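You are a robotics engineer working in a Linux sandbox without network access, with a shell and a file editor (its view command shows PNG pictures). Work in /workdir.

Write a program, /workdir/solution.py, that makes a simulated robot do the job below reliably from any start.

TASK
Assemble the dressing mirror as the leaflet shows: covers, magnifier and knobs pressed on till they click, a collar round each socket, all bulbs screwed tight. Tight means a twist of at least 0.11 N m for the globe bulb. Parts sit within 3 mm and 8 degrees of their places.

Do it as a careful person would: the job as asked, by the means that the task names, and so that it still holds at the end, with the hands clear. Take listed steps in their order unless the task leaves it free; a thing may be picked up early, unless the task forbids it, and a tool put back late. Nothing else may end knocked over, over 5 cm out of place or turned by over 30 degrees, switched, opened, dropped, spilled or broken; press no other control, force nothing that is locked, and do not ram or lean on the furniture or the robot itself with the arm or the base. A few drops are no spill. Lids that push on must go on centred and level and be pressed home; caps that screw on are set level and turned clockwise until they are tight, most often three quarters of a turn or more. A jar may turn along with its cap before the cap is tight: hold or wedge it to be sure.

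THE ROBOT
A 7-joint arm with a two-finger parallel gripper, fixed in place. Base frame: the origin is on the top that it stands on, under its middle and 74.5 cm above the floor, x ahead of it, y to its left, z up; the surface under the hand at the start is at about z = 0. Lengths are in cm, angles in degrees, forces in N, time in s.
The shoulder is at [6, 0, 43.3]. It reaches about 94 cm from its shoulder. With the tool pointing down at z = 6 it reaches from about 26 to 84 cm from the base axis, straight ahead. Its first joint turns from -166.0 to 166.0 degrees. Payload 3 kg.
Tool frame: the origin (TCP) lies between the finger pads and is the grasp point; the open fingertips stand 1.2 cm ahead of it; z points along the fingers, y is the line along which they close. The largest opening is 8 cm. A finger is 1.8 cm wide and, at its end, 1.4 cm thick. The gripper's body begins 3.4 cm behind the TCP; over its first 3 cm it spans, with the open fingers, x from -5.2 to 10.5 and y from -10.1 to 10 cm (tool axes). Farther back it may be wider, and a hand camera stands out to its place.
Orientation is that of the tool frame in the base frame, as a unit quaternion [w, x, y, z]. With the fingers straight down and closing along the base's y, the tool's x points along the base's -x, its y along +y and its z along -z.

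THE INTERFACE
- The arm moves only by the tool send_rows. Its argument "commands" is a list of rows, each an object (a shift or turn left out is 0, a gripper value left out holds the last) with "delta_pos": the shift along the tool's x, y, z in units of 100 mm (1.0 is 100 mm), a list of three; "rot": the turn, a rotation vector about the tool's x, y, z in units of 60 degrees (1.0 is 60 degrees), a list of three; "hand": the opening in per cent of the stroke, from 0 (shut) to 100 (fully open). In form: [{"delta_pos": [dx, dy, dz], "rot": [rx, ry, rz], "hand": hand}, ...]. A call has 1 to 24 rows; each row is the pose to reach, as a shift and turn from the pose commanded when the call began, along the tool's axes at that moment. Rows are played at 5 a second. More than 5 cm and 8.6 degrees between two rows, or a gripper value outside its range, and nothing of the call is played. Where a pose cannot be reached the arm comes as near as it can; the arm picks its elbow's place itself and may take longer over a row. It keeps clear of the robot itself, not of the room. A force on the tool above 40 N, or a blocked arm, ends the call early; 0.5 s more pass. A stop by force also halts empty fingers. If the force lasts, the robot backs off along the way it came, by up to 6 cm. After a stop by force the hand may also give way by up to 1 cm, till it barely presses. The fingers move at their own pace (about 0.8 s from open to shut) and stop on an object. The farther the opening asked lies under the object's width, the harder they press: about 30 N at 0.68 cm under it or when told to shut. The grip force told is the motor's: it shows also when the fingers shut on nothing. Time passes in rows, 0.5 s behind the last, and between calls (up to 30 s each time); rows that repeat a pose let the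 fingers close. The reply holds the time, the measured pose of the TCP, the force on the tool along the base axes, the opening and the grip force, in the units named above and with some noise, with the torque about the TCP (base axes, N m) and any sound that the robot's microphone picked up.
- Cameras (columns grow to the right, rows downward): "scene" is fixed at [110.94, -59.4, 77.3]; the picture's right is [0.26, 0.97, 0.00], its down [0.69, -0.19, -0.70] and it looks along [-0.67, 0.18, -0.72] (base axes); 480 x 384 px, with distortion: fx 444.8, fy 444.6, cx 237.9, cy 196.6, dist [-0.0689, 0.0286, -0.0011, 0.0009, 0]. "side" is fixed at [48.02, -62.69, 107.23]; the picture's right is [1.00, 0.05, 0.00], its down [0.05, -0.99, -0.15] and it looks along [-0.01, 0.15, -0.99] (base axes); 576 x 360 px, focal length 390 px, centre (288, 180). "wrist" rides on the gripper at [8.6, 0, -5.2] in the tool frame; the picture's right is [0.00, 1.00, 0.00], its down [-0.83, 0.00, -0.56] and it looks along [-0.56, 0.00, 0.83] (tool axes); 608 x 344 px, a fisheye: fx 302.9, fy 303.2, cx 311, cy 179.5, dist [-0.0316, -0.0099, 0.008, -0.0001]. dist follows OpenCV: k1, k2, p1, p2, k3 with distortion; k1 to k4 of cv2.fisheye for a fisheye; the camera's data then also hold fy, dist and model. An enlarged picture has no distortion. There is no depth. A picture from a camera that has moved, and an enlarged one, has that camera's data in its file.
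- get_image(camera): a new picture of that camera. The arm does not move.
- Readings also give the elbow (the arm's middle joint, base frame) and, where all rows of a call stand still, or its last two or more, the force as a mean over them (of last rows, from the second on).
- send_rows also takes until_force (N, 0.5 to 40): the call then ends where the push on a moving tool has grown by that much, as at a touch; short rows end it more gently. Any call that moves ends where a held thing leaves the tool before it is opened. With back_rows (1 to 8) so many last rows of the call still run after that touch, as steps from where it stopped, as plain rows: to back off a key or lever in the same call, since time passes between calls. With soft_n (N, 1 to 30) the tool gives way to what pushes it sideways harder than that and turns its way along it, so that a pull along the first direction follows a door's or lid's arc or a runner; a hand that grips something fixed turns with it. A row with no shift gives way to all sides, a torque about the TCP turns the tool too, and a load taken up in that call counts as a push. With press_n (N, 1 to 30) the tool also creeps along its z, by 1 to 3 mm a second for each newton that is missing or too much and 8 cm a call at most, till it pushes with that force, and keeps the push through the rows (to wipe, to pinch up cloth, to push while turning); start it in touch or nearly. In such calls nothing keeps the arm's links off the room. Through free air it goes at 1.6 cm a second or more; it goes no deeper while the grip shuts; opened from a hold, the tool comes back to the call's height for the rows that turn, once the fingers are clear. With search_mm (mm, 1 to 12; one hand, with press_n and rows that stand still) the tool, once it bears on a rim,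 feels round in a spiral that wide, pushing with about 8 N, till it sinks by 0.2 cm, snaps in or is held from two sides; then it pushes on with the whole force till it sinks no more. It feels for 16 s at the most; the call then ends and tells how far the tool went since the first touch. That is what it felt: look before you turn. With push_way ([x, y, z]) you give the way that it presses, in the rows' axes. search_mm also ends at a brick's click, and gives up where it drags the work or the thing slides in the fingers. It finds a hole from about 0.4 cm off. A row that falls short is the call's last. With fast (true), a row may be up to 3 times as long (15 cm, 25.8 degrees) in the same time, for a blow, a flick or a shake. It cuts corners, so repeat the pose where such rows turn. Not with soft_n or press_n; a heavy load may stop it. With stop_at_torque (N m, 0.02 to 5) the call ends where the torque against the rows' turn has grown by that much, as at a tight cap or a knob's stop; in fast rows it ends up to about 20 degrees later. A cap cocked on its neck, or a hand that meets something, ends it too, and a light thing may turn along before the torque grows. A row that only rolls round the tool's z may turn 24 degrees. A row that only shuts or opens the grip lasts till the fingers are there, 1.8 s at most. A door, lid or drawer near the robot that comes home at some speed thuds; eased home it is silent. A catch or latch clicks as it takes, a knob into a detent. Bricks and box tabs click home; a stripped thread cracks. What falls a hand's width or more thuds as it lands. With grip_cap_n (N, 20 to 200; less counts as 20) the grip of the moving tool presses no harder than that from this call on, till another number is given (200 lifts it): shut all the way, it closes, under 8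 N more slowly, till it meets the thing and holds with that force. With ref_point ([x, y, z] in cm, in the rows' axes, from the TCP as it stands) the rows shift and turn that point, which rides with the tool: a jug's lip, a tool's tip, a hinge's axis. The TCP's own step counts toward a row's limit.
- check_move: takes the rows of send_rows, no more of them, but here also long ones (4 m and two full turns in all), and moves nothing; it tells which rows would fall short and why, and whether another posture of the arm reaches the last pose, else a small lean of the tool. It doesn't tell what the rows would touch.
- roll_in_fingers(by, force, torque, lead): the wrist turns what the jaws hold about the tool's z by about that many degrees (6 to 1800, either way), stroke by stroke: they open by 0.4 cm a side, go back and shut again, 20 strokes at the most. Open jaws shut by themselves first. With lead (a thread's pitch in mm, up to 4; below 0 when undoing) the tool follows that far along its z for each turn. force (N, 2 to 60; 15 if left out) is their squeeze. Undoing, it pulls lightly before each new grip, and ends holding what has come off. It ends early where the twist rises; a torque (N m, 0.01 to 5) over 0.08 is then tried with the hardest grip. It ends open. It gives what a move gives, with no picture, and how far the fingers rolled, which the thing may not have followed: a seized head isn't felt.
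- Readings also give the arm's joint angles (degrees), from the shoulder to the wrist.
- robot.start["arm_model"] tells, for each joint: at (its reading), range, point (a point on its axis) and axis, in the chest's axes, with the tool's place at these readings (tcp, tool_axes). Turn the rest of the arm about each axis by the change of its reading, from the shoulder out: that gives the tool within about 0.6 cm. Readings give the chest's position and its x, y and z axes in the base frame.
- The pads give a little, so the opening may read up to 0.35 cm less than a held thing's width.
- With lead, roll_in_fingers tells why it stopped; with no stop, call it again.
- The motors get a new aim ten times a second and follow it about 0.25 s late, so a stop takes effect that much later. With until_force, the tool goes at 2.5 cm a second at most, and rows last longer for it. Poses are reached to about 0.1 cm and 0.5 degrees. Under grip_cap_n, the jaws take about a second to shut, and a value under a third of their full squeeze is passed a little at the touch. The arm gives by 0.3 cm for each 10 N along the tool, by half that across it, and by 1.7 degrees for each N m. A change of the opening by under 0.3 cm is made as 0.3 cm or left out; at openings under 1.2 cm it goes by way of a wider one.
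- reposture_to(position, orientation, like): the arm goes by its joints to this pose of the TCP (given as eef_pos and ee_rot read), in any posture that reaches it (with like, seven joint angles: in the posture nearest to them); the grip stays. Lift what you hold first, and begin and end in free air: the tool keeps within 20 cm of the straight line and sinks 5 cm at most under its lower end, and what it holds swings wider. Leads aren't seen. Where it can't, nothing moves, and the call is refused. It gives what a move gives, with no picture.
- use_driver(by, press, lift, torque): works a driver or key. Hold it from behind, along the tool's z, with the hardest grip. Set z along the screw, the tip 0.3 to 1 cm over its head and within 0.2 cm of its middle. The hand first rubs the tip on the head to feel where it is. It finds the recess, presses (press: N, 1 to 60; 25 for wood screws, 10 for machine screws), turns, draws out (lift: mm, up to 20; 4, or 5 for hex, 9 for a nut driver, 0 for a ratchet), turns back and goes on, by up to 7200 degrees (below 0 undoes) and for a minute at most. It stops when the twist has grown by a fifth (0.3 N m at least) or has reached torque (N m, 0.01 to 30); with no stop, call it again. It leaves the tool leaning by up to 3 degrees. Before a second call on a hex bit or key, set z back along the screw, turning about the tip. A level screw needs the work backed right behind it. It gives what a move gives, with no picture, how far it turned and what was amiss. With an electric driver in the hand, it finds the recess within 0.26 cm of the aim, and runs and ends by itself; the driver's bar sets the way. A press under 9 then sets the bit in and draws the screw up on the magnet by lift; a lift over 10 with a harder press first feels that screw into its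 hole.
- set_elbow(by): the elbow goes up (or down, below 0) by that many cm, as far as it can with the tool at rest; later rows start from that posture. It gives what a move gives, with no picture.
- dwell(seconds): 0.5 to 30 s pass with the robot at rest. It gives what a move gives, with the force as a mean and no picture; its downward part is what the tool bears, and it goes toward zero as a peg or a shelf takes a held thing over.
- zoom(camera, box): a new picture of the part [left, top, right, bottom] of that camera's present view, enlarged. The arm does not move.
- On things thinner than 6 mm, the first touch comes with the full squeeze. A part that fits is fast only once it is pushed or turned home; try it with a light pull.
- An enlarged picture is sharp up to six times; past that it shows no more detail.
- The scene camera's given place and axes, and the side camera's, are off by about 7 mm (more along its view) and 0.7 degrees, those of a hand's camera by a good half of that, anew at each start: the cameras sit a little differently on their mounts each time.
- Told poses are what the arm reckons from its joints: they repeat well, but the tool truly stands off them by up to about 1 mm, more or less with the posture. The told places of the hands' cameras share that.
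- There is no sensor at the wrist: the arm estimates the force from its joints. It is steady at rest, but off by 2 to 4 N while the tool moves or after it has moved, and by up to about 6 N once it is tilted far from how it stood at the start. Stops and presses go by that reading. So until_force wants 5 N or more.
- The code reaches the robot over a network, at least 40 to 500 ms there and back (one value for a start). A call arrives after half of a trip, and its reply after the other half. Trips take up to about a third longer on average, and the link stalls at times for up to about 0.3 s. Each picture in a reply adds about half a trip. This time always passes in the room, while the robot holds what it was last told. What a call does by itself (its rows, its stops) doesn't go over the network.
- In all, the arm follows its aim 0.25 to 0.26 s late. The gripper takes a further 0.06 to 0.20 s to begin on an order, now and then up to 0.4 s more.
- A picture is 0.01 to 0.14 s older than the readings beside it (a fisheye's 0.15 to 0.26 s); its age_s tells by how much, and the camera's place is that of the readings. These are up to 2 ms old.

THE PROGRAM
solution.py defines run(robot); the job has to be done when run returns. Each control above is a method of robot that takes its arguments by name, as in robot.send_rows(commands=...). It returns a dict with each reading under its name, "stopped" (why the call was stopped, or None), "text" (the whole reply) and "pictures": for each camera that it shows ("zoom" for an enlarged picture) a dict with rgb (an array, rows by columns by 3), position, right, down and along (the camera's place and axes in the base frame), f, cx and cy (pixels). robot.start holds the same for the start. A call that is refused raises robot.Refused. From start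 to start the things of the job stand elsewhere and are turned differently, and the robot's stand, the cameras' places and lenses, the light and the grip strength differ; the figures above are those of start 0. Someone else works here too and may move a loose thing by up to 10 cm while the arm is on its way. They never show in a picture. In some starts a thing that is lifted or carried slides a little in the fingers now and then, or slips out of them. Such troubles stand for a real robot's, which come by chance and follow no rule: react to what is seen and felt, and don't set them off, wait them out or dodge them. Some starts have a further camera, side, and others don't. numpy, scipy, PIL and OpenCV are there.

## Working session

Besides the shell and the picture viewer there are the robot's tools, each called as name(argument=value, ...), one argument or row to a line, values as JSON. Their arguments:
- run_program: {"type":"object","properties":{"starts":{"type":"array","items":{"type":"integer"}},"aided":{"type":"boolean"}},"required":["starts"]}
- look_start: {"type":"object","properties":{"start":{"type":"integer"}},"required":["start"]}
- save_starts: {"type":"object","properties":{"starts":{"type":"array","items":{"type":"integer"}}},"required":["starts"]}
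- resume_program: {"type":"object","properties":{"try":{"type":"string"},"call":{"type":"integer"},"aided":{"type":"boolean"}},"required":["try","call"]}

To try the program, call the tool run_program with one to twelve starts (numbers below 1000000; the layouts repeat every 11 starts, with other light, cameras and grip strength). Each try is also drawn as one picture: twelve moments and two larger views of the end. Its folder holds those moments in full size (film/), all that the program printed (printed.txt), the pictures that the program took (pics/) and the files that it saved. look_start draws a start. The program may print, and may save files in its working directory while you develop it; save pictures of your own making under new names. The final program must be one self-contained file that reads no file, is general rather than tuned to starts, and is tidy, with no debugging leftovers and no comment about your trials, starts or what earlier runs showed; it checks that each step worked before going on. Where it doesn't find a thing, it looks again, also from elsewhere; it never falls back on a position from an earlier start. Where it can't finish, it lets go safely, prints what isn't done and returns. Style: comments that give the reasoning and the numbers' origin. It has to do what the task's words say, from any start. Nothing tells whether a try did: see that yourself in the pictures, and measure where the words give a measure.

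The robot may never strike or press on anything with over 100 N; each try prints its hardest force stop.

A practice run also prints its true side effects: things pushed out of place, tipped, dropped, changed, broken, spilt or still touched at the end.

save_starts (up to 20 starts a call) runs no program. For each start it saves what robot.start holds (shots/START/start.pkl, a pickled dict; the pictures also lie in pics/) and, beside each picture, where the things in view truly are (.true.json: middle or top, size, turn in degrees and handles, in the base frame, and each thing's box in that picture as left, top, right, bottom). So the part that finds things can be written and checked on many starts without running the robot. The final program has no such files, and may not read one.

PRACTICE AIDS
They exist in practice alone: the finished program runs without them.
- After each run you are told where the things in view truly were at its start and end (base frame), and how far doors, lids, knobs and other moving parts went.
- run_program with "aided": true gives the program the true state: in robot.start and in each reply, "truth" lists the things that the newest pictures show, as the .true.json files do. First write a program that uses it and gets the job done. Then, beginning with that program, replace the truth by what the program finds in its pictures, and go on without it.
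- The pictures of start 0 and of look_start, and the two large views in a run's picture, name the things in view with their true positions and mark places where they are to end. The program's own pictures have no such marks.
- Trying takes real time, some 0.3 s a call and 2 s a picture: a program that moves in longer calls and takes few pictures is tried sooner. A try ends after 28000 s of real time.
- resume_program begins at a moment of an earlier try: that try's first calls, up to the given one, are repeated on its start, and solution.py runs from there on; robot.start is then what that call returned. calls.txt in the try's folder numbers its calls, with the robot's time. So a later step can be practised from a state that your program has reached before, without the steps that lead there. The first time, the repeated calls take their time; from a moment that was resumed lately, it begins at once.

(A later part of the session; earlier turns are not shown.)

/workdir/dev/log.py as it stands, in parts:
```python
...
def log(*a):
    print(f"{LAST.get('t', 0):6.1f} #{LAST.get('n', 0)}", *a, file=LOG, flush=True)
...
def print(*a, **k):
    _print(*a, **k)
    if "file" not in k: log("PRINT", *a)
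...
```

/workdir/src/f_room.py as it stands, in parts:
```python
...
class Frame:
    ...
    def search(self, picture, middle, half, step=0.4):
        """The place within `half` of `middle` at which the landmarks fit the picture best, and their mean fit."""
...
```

run_program(
  starts=[11,12,13,14,15,16,17,18,19,20,21],
)

```text
start 11: the program ran to its end; ended at 1035 s after 363 calls; force stops 0; side effects: none; picture: runs/014_start11/film.png
truly, at the start (base frame, cm): dressing mirror frame middle [43.2, -38.5, 2.3], turned 0.0 degrees; socket collar middle [8.5, -36.3, 1.6], turned 0.0 degrees; socket collar middle [16.0, -36.3, 1.6], turned 0.0 degrees; socket collar middle [23.5, -36.3, 1.6], turned 0.0 degrees; socket collar middle [8.5, -29.7, 1.6], turned 0.0 degrees; socket collar middle [16.0, -29.7, 1.6], turned 0.0 degrees; socket collar middle [23.5, -29.7, 1.6], turned 0.0 degrees; globe bulb middle [65.4, -45.9, 4.5], turned -13.0 degrees; globe bulb middle [75.2, -48.1, 4.5], turned -13.0 degrees; globe bulb middle [67.2, -38.1, 4.5], turned -13.0 degrees; globe bulb middle [76.9, -40.3, 4.5], turned -13.0 degrees; globe bulb middle [68.9, -30.3, 4.5], turned -13.0 degrees; globe bulb middle [78.7, -32.5, 4.5], turned -13.0 degrees; dimmer knob middle [7.0, -42.7, 1.6], turned 0.0 degrees; dimmer knob middle [12.5, -42.7, 1.6], turned 0.0 degrees; screw cover middle [9.0, -48.0, 1.4], turned 0.0 degrees
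truly, at the end (base frame, cm): dressing mirror frame middle [43.2, -38.3, 2.3], turned 0.0 degrees; socket collar middle [32.6, -30.6, 3.6], turned 0.0 degrees; socket collar middle [53.8, -46.1, 3.6], turned 0.0 degrees; socket collar middle [53.6, -30.5, 3.6], turned 0.0 degrees; socket collar middle [32.7, -46.3, 3.6], turned 0.0 degrees; socket collar middle [53.7, -38.2, 3.6], turned 0.0 degrees; socket collar middle [32.7, -38.4, 3.6], turned 0.0 degrees; globe bulb middle [32.7, -46.2, 6.5], turned -11.0 degrees; globe bulb middle [53.7, -46.1, 6.5], turned 25.0 degrees; globe bulb middle [32.7, -38.4, 6.5], turned -12.0 degrees; globe bulb middle [53.7, -38.3, 6.5], turned 19.0 degrees; globe bulb middle [32.7, -30.6, 6.5], turned -12.0 degrees; globe bulb middle [53.7, -30.5, 6.5], turned 14.0 degrees; dimmer knob middle [49.0, -46.9, 3.6], turned 0.0 degrees; dimmer knob middle [37.4, -46.9, 3.6], turned 0.0 degrees; screw cover middle [48.2, -29.7, 3.8], turned 0.0 degrees
The mirror is assembled.
real 1150 sim 1035.3

start 12: the program ran to its end; ended at 655 s after 302 calls; force stops 1, the hardest at 40 N; side effects: none; picture: runs/014_start12/film.png
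truly, at the start (base frame, cm): dressing mirror frame middle [39.9, -40.2, 2.3], turned -3.0 degrees; socket collar middle [3.3, -39.0, 1.6], turned 0.0 degrees; socket collar middle [10.8, -38.9, 1.6], turned 0.0 degrees; socket collar middle [18.3, -38.9, 1.6], turned 0.0 degrees; socket collar middle [3.3, -32.4, 1.6], turned 0.0 degrees; socket collar middle [10.8, -32.3, 1.6], turned 0.0 degrees; socket collar middle [18.3, -32.3, 1.6], turned 0.0 degrees; globe bulb middle [66.6, -46.5, 4.5], turned -12.0 degrees; globe bulb middle [76.4, -48.5, 4.5], turned -12.0 degrees; globe bulb middle [68.2, -38.6, 4.5], turned -12.0 degrees; globe bulb middle [78.0, -40.6, 4.5], turned -12.0 degrees; globe bulb middle [69.8, -30.8, 4.5], turned -12.0 degrees; globe bulb middle [79.6, -32.8, 4.5], turned -12.0 degrees; dimmer knob middle [1.8, -45.4, 1.6], turned 0.0 degrees; dimmer knob middle [7.3, -45.4, 1.6], turned 0.0 degrees; screw cover middle [3.9, -50.7, 1.4], turned 0.0 degrees
truly, at the end (base frame, cm): dressing mirror frame middle [39.6, -39.9, 2.3], turned -3.0 degrees; socket collar middle [3.3, -39.0, 1.6], turned 0.0 degrees; socket collar middle [10.8, -39.0, 1.6], turned 0.0 degrees; socket collar middle [18.3, -38.9, 1.6], turned 0.0 degrees; socket collar middle [3.2, -32.4, 1.6], turned 0.0 degrees; socket collar middle [10.7, -32.4, 1.6], turned 0.0 degrees; socket collar middle [18.2, -32.3, 1.6], turned 0.0 degrees; globe bulb middle [66.6, -46.5, 4.5], turned -12.0 degrees; globe bulb middle [76.4, -48.5, 4.5], turned -12.0 degrees; globe bulb middle [68.2, -38.6, 4.5], turned -12.0 degrees; globe bulb middle [78.0, -40.6, 4.5], turned -12.0 degrees; globe bulb middle [69.8, -30.8, 4.5], turned -12.0 degrees; globe bulb middle [79.6, -32.8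, 4.5], turned -12.0 degrees; dimmer knob middle [1.8, -45.4, 1.6], turned 0.0 degrees; dimmer knob middle [7.3, -45.4, 1.6], turned 0.0 degrees; screw cover middle [6.5, -51.7, 1.4], turned 11.0 degrees
Trying again: the cover is not in the fingers.
Trying again: the cover is not in its place.
Trying again: the cover does not go onto its stud.
Trying again: the cover does not go onto its stud.
Trying again: the cover does not go onto its stud.
Trying again: the cover does not go onto its stud.
Stopped: a cover could not be fitted.
Not fitted: 2 x cover, 1 x magnifier, 2 x knob, 6 x collar, 6 x bulb
real 1051 sim 655.1

start 13: the program ran to its end; ended at 1113 s after 371 calls; force stops 0; side effects: none; picture: runs/014_start13/film.png
truly, at the start (base frame, cm): dressing mirror frame middle [38.9, -40.3, 2.3], turned 0.0 degrees; socket collar middle [3.5, -36.3, 1.6], turned 0.0 degrees; socket collar middle [11.0, -36.3, 1.6], turned 0.0 degrees; socket collar middle [18.5, -36.3, 1.6], turned 0.0 degrees; socket collar middle [3.5, -29.7, 1.6], turned 0.0 degrees; socket collar middle [11.0, -29.7, 1.6], turned 0.0 degrees; socket collar middle [18.5, -29.7, 1.6], turned 0.0 degrees; globe bulb middle [66.3, -45.4, 4.5], turned -9.0 degrees; globe bulb middle [76.2, -47.0, 4.5], turned -9.0 degrees; globe bulb middle [67.6, -37.5, 4.5], turned -9.0 degrees; globe bulb middle [77.5, -39.1, 4.5], turned -9.0 degrees; globe bulb middle [68.9, -29.6, 4.5], turned -9.0 degrees; globe bulb middle [78.8, -31.2, 4.5], turned -9.0 degrees; dimmer knob middle [2.0, -42.7, 1.6], turned 0.0 degrees; dimmer knob middle [7.5, -42.7, 1.6], turned 0.0 degrees; screw cover middle [4.0, -48.0, 1.4], turned 0.0 degrees
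truly, at the end (base frame, cm): dressing mirror frame middle [38.8, -40.2, 2.3], turned 0.0 degrees; socket collar middle [28.4, -32.4, 3.6], turned 0.0 degrees; socket collar middle [49.2, -40.4, 3.6], turned -7.0 degrees; socket collar middle [49.3, -32.5, 3.6], turned 0.0 degrees; socket collar middle [28.3, -40.2, 3.6], turned 0.0 degrees; socket collar middle [49.2, -48.1, 3.6], turned -6.0 degrees; socket collar middle [28.3, -47.9, 3.6], turned 0.0 degrees; globe bulb middle [28.2, -47.9, 6.5], turned -9.0 degrees; globe bulb middle [49.2, -48.1, 6.5], turned 26.0 degrees; globe bulb middle [28.3, -40.1, 6.5], turned -9.0 degrees; globe bulb middle [49.3, -40.3, 6.5], turned 19.0 degrees; globe bulb middle [28.3, -32.3, 6.5], turned -9.0 degrees; globe bulb middle [49.3, -32.5, 6.5], turned 13.0 degrees; dimmer knob middle [44.5, -48.9, 3.6], turned -15.0 degrees; dimmer knob middle [32.9, -48.8, 3.6], turned 0.0 degrees; screw cover middle [43.8, -31.7, 3.8], turned 0.0 degrees
The mirror is assembled.
real 1289 sim 1113.0

start 14: the program ran to its end; ended at 1134 s after 422 calls; force stops 0; side effects: none; picture: runs/014_start14/film.png
truly, at the start (base frame, cm): dressing mirror frame middle [51.0, 18.9, 2.3], turned 48.0 degrees; socket collar middle [31.0, -11.4, 1.6], turned 43.0 degrees; socket collar middle [36.5, -6.3, 1.6], turned 43.0 degrees; socket collar middle [42.0, -1.2, 1.6], turned 43.0 degrees; socket collar middle [26.5, -6.6, 1.6], turned 43.0 degrees; socket collar middle [32.0, -1.5, 1.6], turned 43.0 degrees; socket collar middle [37.5, 3.6, 1.6], turned 43.0 degrees; globe bulb middle [75.3, 24.3, 4.5], turned 47.0 degrees; globe bulb middle [82.1, 31.7, 4.5], turned 47.0 degrees; globe bulb middle [69.4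, 29.8, 4.5], turned 47.0 degrees; globe bulb middle [76.2, 37.1, 4.5], turned 47.0 degrees; globe bulb middle [63.5, 35.2, 4.5], turned 47.0 degrees; globe bulb middle [70.3, 42.5, 4.5], turned 47.0 degrees; dimmer knob middle [34.3, -17.2, 1.6], turned 43.0 degrees; dimmer knob middle [38.3, -13.4, 1.6], turned 43.0 degrees; screw cover middle [39.3, -19.7, 1.4], turned 43.0 degrees
truly, at the end (base frame, cm): dressing mirror frame middle [51.0, 18.8, 2.3], turned 48.0 degrees; socket collar middle [49.8, 5.8, 3.6], turned 43.0 degrees; socket collar middle [58.1, 26.6, 3.6], turned 43.0 degrees; socket collar middle [44.1, 11.0, 3.6], turned 43.0 degrees; socket collar middle [63.9, 21.3, 3.6], turned 133.0 degrees; socket collar middle [52.2, 31.8, 3.6], turned 42.0 degrees; socket collar middle [38.2, 16.1, 3.6], turned 43.0 degrees; globe bulb middle [49.8, 5.8, 6.5], turned 48.0 degrees; globe bulb middle [63.8, 21.4, 6.5], turned 76.0 degrees; globe bulb middle [44.0, 11.0, 6.5], turned 49.0 degrees; globe bulb middle [58.0, 26.6, 6.5], turned 71.0 degrees; globe bulb middle [38.2, 16.2, 6.5], turned 50.0 degrees; globe bulb middle [52.2, 31.8, 6.5], turned 50.0 degrees; dimmer knob middle [61.3, 17.4, 3.6], turned 42.0 degrees; dimmer knob middle [53.5, 8.7, 3.6], turned 40.0 degrees; screw cover middle [47.9, 28.3, 3.8], turned 40.0 degrees
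Trying again: the cover does not go onto its stud.
Trying again: the fingers met something beside the collar.
The mirror is assembled.
real 1293 sim 1134.3

start 15: the program ran to its end; ended at 1165 s after 369 calls; force stops 0; side effects: none; picture: runs/014_start15/film.png
truly, at the start (base frame, cm): dressing mirror frame middle [34.4, 43.8, 2.3], turned 89.0 degrees; socket collar middle [31.3, 8.5, 1.6], turned 90.0 degrees; socket collar middle [31.3, 16.0, 1.6], turned 90.0 degrees; socket collar middle [31.3, 23.5, 1.6], turned 90.0 degrees; socket collar middle [24.7, 8.5, 1.6], turned 90.0 degrees; socket collar middle [24.7, 16.0, 1.6], turned 90.0 degrees; socket collar middle [24.7, 23.5, 1.6], turned 90.0 degrees; globe bulb middle [44.0, 64.2, 4.5], turned 83.0 degrees; globe bulb middle [45.3, 74.1, 4.5], turned 83.0 degrees; globe bulb middle [36.1, 65.2, 4.5], turned 83.0 degrees; globe bulb middle [37.3, 75.1, 4.5], turned 83.0 degrees; globe bulb middle [28.1, 66.2, 4.5], turned 83.0 degrees; globe bulb middle [29.4, 76.1, 4.5], turned 83.0 degrees; dimmer knob middle [37.7, 7.0, 1.6], turned 90.0 degrees; dimmer knob middle [37.7, 12.5, 1.6], turned 90.0 degrees; screw cover middle [43.0, 9.0, 1.4], turned 90.0 degrees
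truly, at the end (base frame, cm): dressing mirror frame middle [34.1, 43.7, 2.3], turned 89.0 degrees; socket collar middle [33.9, 33.2, 3.6], turned 96.0 degrees; socket collar middle [34.2, 54.2, 3.6], turned 90.0 degrees; socket collar middle [26.4, 54.3, 3.6], turned 95.0 degrees; socket collar middle [41.7, 33.0, 3.6], turned 0.0 degrees; socket collar middle [42.0, 54.0, 3.6], turned 5.0 degrees; socket collar middle [26.1, 33.3, 3.6], turned 0.0 degrees; globe bulb middle [41.7, 33.1, 6.5], turned 85.0 degrees; globe bulb middle [42.1, 54.1, 6.5], turned 112.0 degrees; globe bulb middle [33.9, 33.2, 6.5], turned 85.0 degrees; globe bulb middle [34.3, 54.2, 6.5], turned 107.0 degrees; globe bulb middle [26.1, 33.3, 6.5], turned 85.0 degrees; globe bulb middle [26.5, 54.3, 6.5], turned 102.0 degrees; dimmer knob middle [42.8, 49.4, 3.6], turned 106.0 degrees; dimmer knob middle [42.6, 37.8, 3.6], turned 89.0 degrees; screw cover middle [25.4, 38.8, 3.8], turned 103.0 degrees
The mirror is assembled.
real 1288 sim 1164.9

start 16: the program ran to its end; ended at 1103 s after 413 calls; force stops 7, the hardest at 64 N; side effects: none; picture: runs/014_start16/film.png
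truly, at the start (base frame, cm): dressing mirror frame middle [44.9, -38.5, 2.3], turned 2.0 degrees; socket collar middle [8.3, -37.8, 1.6], turned 3.0 degrees; socket collar middle [15.8, -37.5, 1.6], turned 3.0 degrees; socket collar middle [23.3, -37.2, 1.6], turned 3.0 degrees; socket collar middle [8.0, -31.2, 1.6], turned 3.0 degrees; socket collar middle [15.5, -30.9, 1.6], turned 3.0 degrees; socket collar middle [23.0, -30.6, 1.6], turned 3.0 degrees; globe bulb middle [66.7, -47.6, 4.5], turned 3.0 degrees; globe bulb middle [76.7, -47.0, 4.5], turned 3.0 degrees; globe bulb middle [66.2, -39.6, 4.5], turned 3.0 degrees; globe bulb middle [76.2, -39.0, 4.5], turned 3.0 degrees; globe bulb middle [65.8, -31.6, 4.5], turned 3.0 degrees; globe bulb middle [75.8, -31.0, 4.5], turned 3.0 degrees; dimmer knob middle [7.1, -44.3, 1.6], turned 3.0 degrees; dimmer knob middle [12.6, -44.0, 1.6], turned 3.0 degrees; screw cover middle [9.3, -49.5, 1.4], turned 3.0 degrees
truly, at the end (base frame, cm): dressing mirror frame middle [44.8, -38.5, 2.3], turned 2.0 degrees; socket collar middle [34.0, -31.2, 3.6], turned 3.0 degrees; socket collar middle [55.6, -46.0, 3.6], turned 2.0 degrees; socket collar middle [55.3, -38.2, 3.6], turned 3.0 degrees; socket collar middle [34.3, -38.9, 3.6], turned 2.0 degrees; socket collar middle [55.0, -30.5, 3.6], turned 2.0 degrees; socket collar middle [34.6, -46.7, 3.6], turned 3.0 degrees; globe bulb middle [55.0, -30.3, 6.5], turned 6.0 degrees; globe bulb middle [55.5, -45.9, 6.5], turned 42.0 degrees; globe bulb middle [34.3, -38.8, 6.5], turned 6.0 degrees; globe bulb middle [55.2, -38.1, 6.5], turned 37.0 degrees; globe bulb middle [34.0, -31.0, 6.5], turned -10.0 degrees; globe bulb middle [34.5, -46.6, 6.5], turned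 4.0 degrees; dimmer knob middle [50.8, -46.9, 3.6], turned 3.0 degrees; dimmer knob middle [39.2, -47.3, 3.6], turned 15.0 degrees; screw cover middle [49.5, -29.7, 3.8], turned 3.0 degrees
Trying again: the cover does not go onto its stud.
The mirror is assembled.
real 1278 sim 1103.0

start 17: the program ran to its end; ended at 1149 s after 398 calls; force stops 0; side effects: none; picture: runs/014_start17/film.png
truly, at the start (base frame, cm): dressing mirror frame middle [44.6, -33.3, 2.3], turned 6.0 degrees; socket collar middle [8.5, -31.3, 1.6], turned 0.0 degrees; socket collar middle [16.0, -31.3, 1.6], turned 0.0 degrees; socket collar middle [23.5, -31.3, 1.6], turned 0.0 degrees; socket collar middle [8.5, -24.7, 1.6], turned 0.0 degrees; socket collar middle [16.0, -24.7, 1.6], turned 0.0 degrees; socket collar middle [23.5, -24.7, 1.6], turned 0.0 degrees; globe bulb middle [71.8, -43.7, 4.5], turned 12.0 degrees; globe bulb middle [81.6, -41.7, 4.5], turned 12.0 degrees; globe bulb middle [70.2, -35.8, 4.5], turned 12.0 degrees; globe bulb middle [80.0, -33.9, 4.5], turned 12.0 degrees; globe bulb middle [68.6, -28.0, 4.5], turned 12.0 degrees; globe bulb middle [78.4, -26.0, 4.5], turned 12.0 degrees; dimmer knob middle [7.0, -37.7, 1.6], turned 0.0 degrees; dimmer knob middle [12.5, -37.7, 1.6], turned 0.0 degrees; screw cover middle [9.0, -43.0, 1.4], turned 0.0 degrees
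truly, at the end (base frame, cm): dressing mirror frame middle [44.5, -33.0, 2.3], turned 6.0 degrees; socket collar middle [33.2, -26.2, 3.6], turned -10.0 degrees; socket collar middle [55.7, -39.7, 3.6], turned 0.0 degrees; socket collar middle [34.8, -41.7, 3.6], turned 0.0 degrees; socket collar middle [54.2, -24.2, 3.6], turned -4.0 degrees; socket collar middle [55.0, -31.9, 3.6], turned 0.0 degrees; socket collar middle [34.1, -34.0, 3.6], turned 0.0 degrees; globe bulb middle [54.1, -24.1, 6.5], turned 51.0 degrees; globe bulb middle [55.7, -39.7, 6.5], turned 48.0 degrees; globe bulb middle [34.0, -34.0, 6.5], turned 13.0 degrees; globe bulb middle [54.9, -31.9, 6.5], turned 44.0 degrees; globe bulb middle [33.2, -26.2, 6.5], turned 0.0 degrees; globe bulb middle [34.8, -41.8, 6.5], turned 13.0 degrees; dimmer knob middle [51.1, -40.9, 3.6], turned -2.0 degrees; dimmer knob middle [39.6, -42.1, 3.6], turned -1.0 degrees; screw cover middle [48.6, -23.9, 3.8], turned -4.0 degrees
Trying again: the arm was stopped on its way.
The mirror is assembled.
real 1268 sim 1148.4

start 18: the program ran to its end; ended at 692 s after 408 calls; force stops 4, the hardest at 83 N; side effects: none; picture: runs/014_start18/film.png
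truly, at the start (base frame, cm): dressing mirror frame middle [39.9, -39.6, 2.3], turned -8.0 degrees; socket collar middle [3.5, -36.3, 1.6], turned 0.0 degrees; socket collar middle [11.0, -36.3, 1.6], turned 0.0 degrees; socket collar middle [18.5, -36.3, 1.6], turned 0.0 degrees; socket collar middle [3.5, -29.7, 1.6], turned 0.0 degrees; socket collar middle [11.0, -29.7, 1.6], turned 0.0 degrees; socket collar middle [18.5, -29.7, 1.6], turned 0.0 degrees; globe bulb middle [66.2, -50.8, 4.5], turned 4.0 degrees; globe bulb middle [76.1, -50.0, 4.5], turned 4.0 degrees; globe bulb middle [65.6, -42.8, 4.5], turned 4.0 degrees; globe bulb middle [75.5, -42.1, 4.5], turned 4.0 degrees; globe bulb middle [65.0, -34.8, 4.5], turned 4.0 degrees; globe bulb middle [74.9, -34.1, 4.5], turned 4.0 degrees; dimmer knob middle [2.0, -42.7, 1.6], turned 0.0 degrees; dimmer knob middle [7.5, -42.7, 1.6], turned 0.0 degrees; screw cover middle [4.0, -48.0, 1.4], turned 0.0 degrees
truly, at the end (base frame, cm): dressing mirror frame middle [39.8, -39.3, 2.3], turned -9.0 degrees; socket collar middle [28.2, -45.4, 3.6], turned 0.0 degrees; socket collar middle [51.3, -33.3, 3.6], turned 0.0 degrees; socket collar middle [29.3, -37.7, 3.6], turned 0.0 degrees; socket collar middle [30.6, -30.0, 3.6], turned 0.0 degrees; socket collar middle [48.9, -48.7, 3.6], turned 4.0 degrees; socket collar middle [50.1, -40.9, 3.6], turned 0.0 degrees; globe bulb middle [68.3, -50.4, 4.3], turned 65.0 degrees; globe bulb middle [76.1, -50.0, 4.5], turned 4.0 degrees; globe bulb middle [67.7, -44.0, 4.4], turned 13.0 degrees; globe bulb middle [75.5, -42.1, 4.5], turned 4.0 degrees; globe bulb middle [30.6, -30.0, 6.5], turned 3.0 degrees; globe bulb middle [91.4, -34.4, 1.8], turned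 104.0 degrees; dimmer knob middle [44.1, -48.7, 3.6], turned 2.0 degrees; dimmer knob middle [32.7, -46.9, 3.6], turned 1.0 degrees; screw cover middle [46.0, -31.6, 3.8], turned 4.0 degrees
Trying again: the cover is not where it was seen.
Trying again: the bulb is not in its place.
Trying again: the arm was stopped over the frame.
Trying again: the bulb is not where it was seen.
Trying again: the arm was stopped over the frame.
Trying again: the arm was stopped over the frame.
Trying again: the bulb is not where it was seen.
Stopped: a bulb could not be fitted.
Not fitted: 6 x bulb
real 789 sim 692.0

start 19: the program ran to its end; ended at 1221 s after 390 calls; force stops 0; side effects: none; picture: runs/014_start19/film.png
truly, at the start (base frame, cm): dressing mirror frame middle [38.6, -38.1, 2.3], turned -2.0 degrees; socket collar middle [3.5, -36.3, 1.6], turned 0.0 degrees; socket collar middle [11.0, -36.3, 1.6], turned 0.0 degrees; socket collar middle [18.5, -36.3, 1.6], turned 0.0 degrees; socket collar middle [3.5, -29.7, 1.6], turned 0.0 degrees; socket collar middle [11.0, -29.7, 1.6], turned 0.0 degrees; socket collar middle [18.5, -29.7, 1.6], turned 0.0 degrees; globe bulb middle [68.2, -48.7, 4.5], turned 3.0 degrees; globe bulb middle [78.1, -48.3, 4.5], turned 3.0 degrees; globe bulb middle [67.8, -40.7, 4.5], turned 3.0 degrees; globe bulb middle [77.8, -40.3, 4.5], turned 3.0 degrees; globe bulb middle [67.4, -32.8, 4.5], turned 3.0 degrees; globe bulb middle [77.4, -32.3, 4.5], turned 3.0 degrees; dimmer knob middle [2.0, -42.7, 1.6], turned 0.0 degrees; dimmer knob middle [7.5, -42.7, 1.6], turned 0.0 degrees; screw cover middle [4.0, -48.0, 1.4], turned 0.0 degrees
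truly, at the end (base frame, cm): dressing mirror frame middle [38.3, -38.0, 2.3], turned -2.0 degrees; socket collar middle [28.1, -29.9, 3.6], turned 0.0 degrees; socket collar middle [48.8, -38.3, 3.6], turned 0.0 degrees; socket collar middle [48.7, -46.0, 3.6], turned -1.0 degrees; socket collar middle [27.8, -37.7, 3.6], turned 0.0 degrees; socket collar middle [27.7, -45.4, 3.6], turned 0.0 degrees; socket collar middle [49.1, -30.6, 3.6], turned 0.0 degrees; globe bulb middle [49.1, -30.5, 6.5], turned 40.0 degrees; globe bulb middle [48.6, -46.1, 6.5], turned 36.0 degrees; globe bulb middle [27.9, -37.7, 6.5], turned 4.0 degrees; globe bulb middle [48.8, -38.3, 6.5], turned 31.0 degrees; globe bulb middle [28.1, -29.9, 6.5], turned 5.0 degrees; globe bulb middle [27.6, -45.5, 6.5], turned 29.0 degrees; dimmer knob middle [43.9, -46.8, 3.6], turned 0.0 degrees; dimmer knob middle [32.3, -46.4, 3.6], turned 0.0 degrees; screw cover middle [43.6, -29.5, 3.8], turned 5.0 degrees
The mirror is assembled.
real 1333 sim 1220.7

start 20: the program ran to its end; ended at 1108 s after 384 calls; force stops 0; side effects: none; picture: runs/014_start20/film.png
truly, at the start (base frame, cm): dressing mirror frame middle [43.8, -31.1, 2.3], turned 4.0 degrees; socket collar middle [8.5, -31.3, 1.6], turned 0.0 degrees; socket collar middle [16.0, -31.3, 1.6], turned 0.0 degrees; socket collar middle [23.5, -31.3, 1.6], turned 0.0 degrees; socket collar middle [8.5, -24.7, 1.6], turned 0.0 degrees; socket collar middle [16.0, -24.7, 1.6], turned 0.0 degrees; socket collar middle [23.5, -24.7, 1.6], turned 0.0 degrees; globe bulb middle [68.2, -45.8, 4.5], turned -3.0 degrees; globe bulb middle [78.2, -46.4, 4.5], turned -3.0 degrees; globe bulb middle [68.7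, -37.8, 4.5], turned -3.0 degrees; globe bulb middle [78.6, -38.4, 4.5], turned -3.0 degrees; globe bulb middle [69.1, -29.8, 4.5], turned -3.0 degrees; globe bulb middle [79.1, -30.5, 4.5], turned -3.0 degrees; dimmer knob middle [7.0, -37.7, 1.6], turned 0.0 degrees; dimmer knob middle [12.5, -37.7, 1.6], turned 0.0 degrees; screw cover middle [9.0, -43.0, 1.4], turned 0.0 degrees
truly, at the end (base frame, cm): dressing mirror frame middle [43.5, -31.0, 2.3], turned 4.0 degrees; socket collar middle [33.0, -31.9, 3.6], turned 0.0 degrees; socket collar middle [54.5, -38.0, 3.6], turned 0.0 degrees; socket collar middle [53.3, -22.6, 3.6], turned 0.0 degrees; socket collar middle [33.6, -39.7, 3.6], turned 0.0 degrees; socket collar middle [53.9, -30.3, 3.6], turned 0.0 degrees; socket collar middle [32.4, -24.2, 3.6], turned 0.0 degrees; globe bulb middle [33.6, -39.6, 6.5], turned 0.0 degrees; globe bulb middle [54.5, -38.0, 6.5], turned 35.0 degrees; globe bulb middle [33.0, -31.9, 6.5], turned -3.0 degrees; globe bulb middle [53.9, -30.2, 6.5], turned 29.0 degrees; globe bulb middle [32.4, -24.1, 6.5], turned -3.0 degrees; globe bulb middle [53.3, -22.4, 6.5], turned 23.0 degrees; dimmer knob middle [49.9, -39.2, 3.6], turned 0.0 degrees; dimmer knob middle [38.3, -40.1, 3.6], turned -1.0 degrees; screw cover middle [37.8, -22.9, 3.8], turned -3.0 degrees
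The mirror is assembled.
real 1264 sim 1108.3

start 21: the program ran to its end; ended at 223 s after 125 calls; force stops 0; side effects: none; picture: runs/014_start21/film.png
truly, at the start (base frame, cm): dressing mirror frame middle [39.9, -40.4, 2.3], turned -5.0 degrees; socket collar middle [3.5, -36.3, 1.6], turned 0.0 degrees; socket collar middle [11.0, -36.3, 1.6], turned 0.0 degrees; socket collar middle [18.5, -36.3, 1.6], turned 0.0 degrees; socket collar middle [3.5, -29.7, 1.6], turned 0.0 degrees; socket collar middle [11.0, -29.7, 1.6], turned 0.0 degrees; socket collar middle [18.5, -29.7, 1.6], turned 0.0 degrees; globe bulb middle [66.4, -48.9, 4.5], turned 6.0 degrees; globe bulb middle [76.3, -47.8, 4.5], turned 6.0 degrees; globe bulb middle [65.5, -41.0, 4.5], turned 6.0 degrees; globe bulb middle [75.4, -39.9, 4.5], turned 6.0 degrees; globe bulb middle [64.6, -33.0, 4.5], turned 6.0 degrees; globe bulb middle [74.6, -31.9, 4.5], turned 6.0 degrees; dimmer knob middle [2.0, -42.7, 1.6], turned 0.0 degrees; dimmer knob middle [7.5, -42.7, 1.6], turned 0.0 degrees; screw cover middle [4.0, -48.0, 1.4], turned 0.0 degrees
truly, at the end (base frame, cm): dressing mirror frame middle [39.7, -40.3, 2.3], turned -5.0 degrees; socket collar middle [3.5, -36.3, 1.6], turned 0.0 degrees; socket collar middle [11.0, -36.3, 1.6], turned 0.0 degrees; socket collar middle [18.5, -36.3, 1.6], turned 0.0 degrees; socket collar middle [3.5, -29.7, 1.6], turned 0.0 degrees; socket collar middle [11.0, -29.7, 1.6], turned 0.0 degrees; socket collar middle [18.5, -29.7, 1.6], turned 0.0 degrees; globe bulb middle [66.4, -48.9, 4.5], turned 6.0 degrees; globe bulb middle [76.3, -47.8, 4.5], turned 6.0 degrees; globe bulb middle [65.5, -41.0, 4.5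], turned 6.0 degrees; globe bulb middle [75.4, -39.9, 4.5], turned 6.0 degrees; globe bulb middle [64.6, -33.0, 4.5], turned 6.0 degrees; globe bulb middle [74.6, -31.9, 4.5], turned 6.0 degrees; dimmer knob middle [2.0, -42.7, 1.6], turned 0.0 degrees; dimmer knob middle [7.5, -42.7, 1.6], turned 0.0 degrees; screw cover middle [35.5, -31.3, 3.8], turned 1.0 degrees
Trying again: the cover is not in its place.
Trying again: the fingers cannot get at the cover.
Trying again: the fingers cannot get at the cover.
Trying again: the fingers cannot get at the cover.
Trying again: the fingers cannot get at the cover.
Trying again: the fingers cannot get at the cover.
Stopped: a cover could not be fitted.
Not fitted: 1 x cover, 1 x magnifier, 2 x knob, 6 x collar, 6 x bulb
real 236 sim 222.3
```

```bash
cd /workdir && sed -n 8,50p runs/014_start12/log.txt | cut -c1-200; echo; grep -c SLID runs/014*/log.txt | tr '\n' ' '
```

```text
  47.1 #31 PLAN cover r 50.7 lean 0.0 turn 0
  54.4 #33 close cover [  3.93 -50.67   0.8 ] 0.68 moved [-0.05 -0.05  0.  ]
  59.8 #35     send {'until_force': 7.0} p [  3.9  -50.71   2.38] F [ 2.8 -3.6  0.4] w 2.97 ff 0.1    
  61.2 #36     send {'grip_cap_n': 40} p [  3.9  -50.71   2.39] F [ 2.7 -3.5  0.4] w 0.0 ff 21.6    
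  61.2 #36 PRINT Trying again: the cover is not in the fingers.
  67.6 #44 survey [  3.88 -50.67] bul72 bul70 bul55 bul49 bul48 bul44 col66 col66 col55 mag57 col67 col62 col57 kno73 kno72 cov48 cov44
  72.8 #46 PLAN cover r 50.7 lean 0.0 turn 0
  76.5 #48 close cover [  9.38 -50.64   0.8 ] 0.68 moved [-0.09 -0.03  0.  ]
  82.2 #50     send {'until_force': 7.0} p [  9.37 -50.65   2.31] F [ 2.5 -1.7 -0.9] w 3.02 ff 0.1    
  83.5 #51     send {'grip_cap_n': 40} p [  9.38 -50.65   2.32] F [ 2.6 -2.  -1.1] w 1.71 ff 27.5    
  85.3 #52 held [0.   0.   1.52] joints [-79.  40.  -5. 129.  16.  12. -95.]
  89.4 #55 adjust [ 39.9  -40.18 356.99] 7 
  91.8 #57 grip [-0.42  0.05  0.32  2.9  -0.34] [0.49 0.32] 
  94.8 #58 lined (-5.0, 8.6, 3.2) turn 0 lean 0.0 seat pose [ 35.36 -31.33   4.72] off [ 0.01 -0.03] joints [-41.  35.  -2. 143.  21.   2. -60.]
  96.7 #59     send {'until_force': 6.0} p [ 35.35 -31.41   4.89] F [ 0.   0.4 -0.6] w 1.71 ff 26.6  stopped in row 6: TOUCH  
  98.7 #60     send {'press_n': 15.0} p [ 35.35 -31.35   4.64] F [-2.9  3.3 14.6] w 1.71 ff 27.5 snap   
 104.2 #64 seated cover [-0.26  0.07] 0.21
 104.2 #64 PRINT Trying again: the cover is not in its place.
 110.8 #71 survey [  9.31 -50.59] bul72 bul70 bul55 bul49 bul48 bul44 col66 col66 col55 mag58 col66 col64 col62 kno73 kno61 cov38
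 119.6 #77 survey [ 10.57 -26.62] bul72 bul70 bul55 bul49 bul48 bul44 mag58 kno73 kno61 cov38 col65 col64 col63 col63 col61 col56
 119.6 #78 PLAN cover r 51.4 lean 0.0 turn 0
 127.1 #80 close cover [  6.88 -51.46   0.8 ] 0.68 moved [ 0.05 -0.03  0.  ]
 132.8 #82     send {'until_force': 7.0} p [  6.88 -51.51   2.37] F [ 2.9 -1.3  1.1] w 3.02 ff 0.0    
 133.9 #83     send {'grip_cap_n': 40} p [  6.87 -51.51   2.37] F [ 2.9 -1.2  1.3] w 1.71 ff 26.6    
 135.7 #84 held [-0.01  0.    1.57] joints [ -25.   72.  -57.  120.   89.   53. -136.]
 139.8 #87 adjust [ 39.9  -40.21 356.95] 6 
 142.3 #89 grip [-0.53  0.06  0.44  1.68 -0.55] [0.53 0.3 ] 
 145.3 #90 lined (-5.0, 8.6, 3.2) turn 0 lean 0.0 seat pose [ 35.35 -31.35   4.77] off [0.02 0.02] joints [  20.   59.  -52.  135.   91.   42. -102.]
 146.6 #91     send {'until_force': 6.0} p [ 35.38 -31.33   5.97] F [ 1.7 -0.6 -0.7] w 1.71 ff 27.2  stopped in row 2: TOUCH  
 163.7 #92     send {'press_n': 10.0, 'search_mm': 4} p [ 35.38 -31.57   5.7 ] F [4.8 0.  5.3] w 1.71 ff 27.0    the tool went since the first touch: [-0.01, -0.22, -0.26]
 165.7 #93     send {'press_n': 15.0} p [ 35.38 -31.56   5.7 ] F [ 3.9 -0.1 13.5] w 1.71 ff 26.5    
 167.6 #94     send {'press_n': 23.0} p [ 35.39 -31.56   5.65] F [ 3.5  2.1 22.6] w 1.71 ff 27.2    
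 169.6 #95     send {'press_n': 30.0} p [ 35.39 -31.56   5.64] F [ 2.9  4.3 31.4] w 1.71 ff 27.4    
 173.2 #99 adjust [ 39.89 -40.21 357.01] 6 
 175.7 #101 grip [ 0.07 -0.03  0.5  -5.97  0.07] [0.08 0.16] SLID
 178.5 #102 lined (-5.0, 8.6, 3.2) turn 0 lean -6.0 seat pose [ 35.54 -31.34   5.25] off [-0.03 -0.05] joints [ 21.  59. -52. 134.  81.  42. -93.]
 180.3 #103     send {'until_force': 6.0} p [ 35.6  -31.37   5.69] F [ 0.1 -0.1 -0.9] w 1.71 ff 26.9  stopped in row 5: TOUCH  
 197.7 #104     send {'press_n': 10.0, 'search_mm': 4} p [ 35.43 -31.51   5.65] F [0.2 0.4 5.3] w 1.71 ff 27.3    the tool went since the first touch: [-0.15, -0.15, -0.04]
 199.6 #105     send {'press_n': 15.0} p [ 35.44 -31.52   5.65] F [-1.4  2.8 13.5] w 1.71 ff 27.4    
 201.6 #106     send {'press_n': 23.0} p [ 35.43 -31.54   5.62] F [-2.2  5.  22.6] w 1.71 ff 26.8    
 203.6 #107     send {'press_n': 30.0} p [ 35.43 -31.54   5.61] F [-3.   6.7 28.6] w 1.71 ff 27.5    
 207.2 #111 adjust [ 39.88 -40.19 356.97] 6 
 209.6 #113 grip [-0.34  0.04 -0.62 -3.22 -0.14] [0.06 0.33] SLID

runs/014_start11/log.txt:0 runs/014_start12/log.txt:3 runs/014_start13/log.txt:0 runs/014_start14/log.txt:2 runs/014_start15/log.txt:1 runs/014_start16/log.txt:3 runs/014_start17/log.txt:2 runs/014_start18/log.txt:1 runs/014_start19/log.txt:1 runs/014_start20/log.txt:1 runs/014_start21/log.txt:0 
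```

```bash
cd /workdir && sed -n 8,36p runs/014_start21/log.txt | cut -c1-200
```

```text
  51.7 #31 PLAN cover r 48.0 lean 0.0 turn 0
  60.3 #33 close cover [  3.95 -47.96   0.8 ] 0.66 moved [-0.06 -0.05  0.  ]
  66.5 #35     send {'until_force': 7.0} p [  3.95 -48.     2.34] F [-0.2  2.5 -1.5] w 2.96 ff 0.1    
  68.0 #36     send {'grip_cap_n': 40} p [  3.96 -48.     2.34] F [-0.2  2.5 -1.4] w 1.68 ff 34.4    
  69.9 #37 held [0.02 0.   1.54] joints [  40.  -50. -142.  127.  -74.   29.  -37.]
  74.5 #40 adjust [ 39.9  -40.28 354.71] 7 
  77.3 #42 grip [ 0.01  0.02  0.    1.28 -0.3 ] [0.49 0.44] 
  80.7 #43 lined (-5.0, 8.6, 3.2) turn 0 lean 0.0 seat pose [ 35.73 -31.25   4.74] off [-0.03 -0.02] joints [  75.  -52. -136.  135.  -86.   33.   16.]
  82.7 #44     send {'until_force': 6.0} p [ 35.74 -31.3    4.9 ] F [-0.9  1.3  0.3] w 1.68 ff 33.9  stopped in row 6: TOUCH  
  84.8 #45     send {'press_n': 15.0} p [ 35.71 -31.32   4.76] F [-3.7  2.5 13.4] w 1.68 ff 34.2 snap   
  90.9 #49 seated cover [ 0.   -0.07] 0.42
  90.9 #50 PLAN cover r 48.0 lean 0.0 turn 0
  95.8 #52 close cover [  9.44 -47.95   0.8 ] 0.64 moved [-0.08 -0.06  0.  ]
 102.0 #54     send {'until_force': 7.0} p [  9.47 -48.01   2.38] F [-0.3  2.5  0.5] w 3.04 ff 0.1    
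 103.3 #55     send {'grip_cap_n': 40} p [  9.47 -48.02   2.38] F [-0.3  2.5  0.6] w 1.68 ff 34.3    
 105.2 #56 held [0.04 0.   1.58] joints [  45.  -51. -141.  127.  -74.   31.  -31.]
 110.0 #59 adjust [ 39.94 -40.32 354.65] 4 
 112.8 #61 grip [-0.42 -0.02 -0.77  8.03  0.04] [0.5  0.24] 
 116.2 #62 lined (5.0, 8.6, 3.2) turn 0 lean 0.0 seat pose [ 45.75 -32.23   4.78] off [0.02 0.01] joints [  86.  -58. -133.  122.  -78.   39.   15.]
 118.1 #63     send {'until_force': 6.0} p [ 45.79 -32.25   5.23] F [ 0.4  0.2 -0.1] w 1.68 ff 33.8  stopped in row 5: TOUCH  
 125.1 #64     send {'press_n': 10.0, 'search_mm': 4} p [ 45.34 -32.1    4.91] F [-0.3  0.3  1.5] w 1.68 ff 34.3  stopped in row 6: it sank and bears again, or is held from two sides; the commanded po
 127.2 #65     send {'press_n': 15.0} p [ 45.41 -32.11   4.75] F [-5.3  3.5 16. ] w 1.68 ff 33.9 snap   
 132.9 #69 seated cover [-0.34  0.12] 0.45
 132.9 #69 PRINT Trying again: the cover is not in its place.
 140.6 #76 survey [  8.95 -49.47] bul72 bul71 bul57 bul47 bul46 bul44 col65 col61 col53 mag59 col67 col65 col58 kno71 kno62
 140.6 #77    check: would fall short: row 9, 10, 11 (row 9: joint 2, 4 at its end (1 is at the shoulder); short by 0.6 cm and 0.0 
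 150.2 #83 survey [ 11.19 -25.57] bul72 bul71 bul57 bul47 bul46 bul44 mag59 kno71 kno62 col69 col68 col67 col57 col55 col49
 159.5 #89 survey [ 39.94 -40.32] bul72 bul71 bul57 bul47 bul46 bul44 mag59 kno71 kno62 col69 col68 col67 col57 col55 col49
 169.5 #95 survey [ -7.86 -35.84] bul72 bul71 bul57 bul47 bul46 bul44 mag59 col69 col68 col67 col55 col64 col63 kno74 kno73
```

```bash
cd /workdir && cat > dev/stat.py <<'E'
import sys,re,glob,numpy as np
np.set_printoptions(precision=2,suppress=True,linewidth=200)
def nums(s): return np.array([float(x) for x in s.replace(',',' ').split()])
def placements(f):
    out=[];cur=None;kind=None;slid=False
    for l in open(f):
        if ' PLAN ' in l: kind=l.split(' PLAN ')[1].split()[0]
        if ' adjust ' in l: fr=nums(re.search(r'adjust \[(.*?)\]',l)[1]); n=int(re.search(r'\] (\d+)',l)[1])
        if ' grip [' in l: slid='SLID' in l
        m=re.search(r'lined \((.*?)\) turn (\S+) lean (\S+) seat pose \[(.*?)\]',l)
        if m: cur=dict(kind=kind,seat=tuple(nums(m[1])[:2]),turn=int(m[2]),pose=nums(m[4]),fr=fr,n=n,slid=slid,snap=None,search=None,touch=None,seated=None); out.append(cur); continue
        if cur is None: continue
        p=re.search(r' p \[(.*?)\]',l)
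        if "'until_force': 6.0" in l and cur['touch'] is None: cur['touch']=nums(p[1])-cur['pose']
        if 'search_mm' in l: cur['search']=nums(p[1])-cur['pose']
        if 'press_n' in l and ' snap ' in l: cur['snap']=float(re.search(r"'press_n': ([\d.]+)",l)[1]); cur['end']=nums(p[1])-cur['pose']
        m=re.search(r'seated \w+ \[(.*?)\] (\S+)',l)
        if m: cur['seated']=nums(m[1]); cur['fit']=float(m[2]); cur=None
    return out
if __name__=='__main__':
  for f in sorted(glob.glob(f'runs/{sys.argv[1]}*/log.txt')):
    for c in placements(f):
        if c['kind'] in sys.argv[2:] or (len(sys.argv)==2 and (c['search'] is not None or c['slid'])):
            a=np.radians(c['fr'][2]); R=np.array([[np.cos(a),np.sin(a)],[-np.sin(a),np.cos(a)]])
            L=lambda v: None if v is None else R@v[:2]
            print(f[5:-8],c['kind'][:3],'%g,%g'%c['seat'],'t',c['turn'],'n',c['n'],'SLID' if c['slid'] else '','z',None if c['touch'] is None else round(c['touch'][2],2),'srch',L(c['search']),'snap',c['snap'],L(c.get('end')),'seen',L(c['seated']),c.get('fit'))
E
python3 dev/stat.py 014 cover | grep -v start12
```

```text
014_start11 cov -5,8.6 t 0 n 7  z 0.15 srch None snap 15.0 [-0.02 -0.04] seen [ 0.04 -0.02] 0.41
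014_start11 cov 5,8.6 t 0 n 4  z 0.14 srch None snap 23.0 [-0.02 -0.02] seen [-0.08  0.04] 0.46
014_start13 cov -5,8.6 t 0 n 6  z 0.16 srch None snap 23.0 [0.06 0.  ] seen [-0.04  0.03] 0.35
014_start13 cov 5,8.6 t 0 n 4  z 0.14 srch None snap 23.0 [0.07 0.02] seen [-0.01  0.07] 0.37
014_start14 cov -5,8.6 t 0 n 7 SLID z 0.02 srch None snap None None seen None None
014_start14 cov -5,8.6 t 0 n 7 SLID z -0.1 srch None snap None None seen None None
014_start14 cov -5,8.6 t 0 n 6  z -0.12 srch None snap None None seen None None
014_start14 cov -5,8.6 t 0 n 7  z 0.14 srch None snap 23.0 [0.06 0.01] seen [ 0.02 -0.04] 0.45
014_start14 cov 5,8.6 t 0 n 4  z 0.17 srch None snap 15.0 [0.01 0.05] seen [0.   0.01] 0.46
014_start15 cov -5,8.6 t 0 n 7 SLID z 0.66 srch [-0.09 -0.15] snap 23.0 [-0.05 -0.13] seen [ 0.02 -0.03] 0.44
014_start15 cov 5,8.6 t 0 n 4  z 0.13 srch None snap 23.0 [ 0.   -0.07] seen [-0.05  0.03] 0.44
014_start16 cov -5,8.6 t 0 n 7 SLID z 0.13 srch None snap None None seen None None
014_start16 cov -5,8.6 t 0 n 6  z -0.19 srch None snap None None seen None None
014_start16 cov -5,8.6 t 0 n 6  z -0.11 srch None snap None None seen None None
014_start16 cov -5,8.6 t 0 n 7  z 0.5 srch [0.01 0.21] snap 23.0 [0.08 0.23] seen [0.03 0.16] 0.44
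014_start16 cov 5,8.6 t 0 n 4  z 0.41 srch [-0.06  0.09] snap 10.0 [-0.06  0.09] seen [0.01 0.03] 0.43
014_start17 cov -5,8.6 t 0 n 7  z 0.1 srch None snap 23.0 [ 0.02 -0.06] seen [-0.   -0.03] 0.44
014_start17 cov 5,8.6 t 0 n 4  z 0.13 srch None snap 23.0 [ 0.03 -0.03] seen [-0.02  0.  ] 0.45
014_start18 cov -5,8.6 t 0 n 7  z 0.15 srch None snap 23.0 [ 0.04 -0.02] seen [ 0.03 -0.02] 0.43
014_start18 cov 5,8.6 t 0 n 4  z 0.12 srch None snap 23.0 [ 0.09 -0.05] seen [ 0.   -0.01] 0.42
014_start19 cov -5,8.6 t 0 n 6  z 0.14 srch None snap 23.0 [-0.    0.05] seen [-0.01  0.06] 0.35
014_start19 cov 5,8.6 t 0 n 4  z 0.43 srch [-0.14 -0.03] snap 23.0 [-0.14 -0.02] seen [-0.21 -0.01] 0.37
014_start20 cov -5,8.6 t 0 n 7  z 0.48 srch [-0.29  0.2 ] snap 15.0 [-0.29  0.15] seen [-0.18  0.09] 0.4
014_start20 cov 5,8.6 t 0 n 4  z 0.47 srch [-0.09  0.03] snap 10.0 [-0.09  0.03] seen [-0.05 -0.04] 0.42
014_start21 cov -5,8.6 t 0 n 7  z 0.16 srch None snap 15.0 [-0.01 -0.07] seen [ 0.01 -0.07] 0.42
014_start21 cov 5,8.6 t 0 n 4  z 0.45 srch [-0.42  0.09] snap 15.0 [-0.35  0.09] seen [-0.35  0.09] 0.45
```

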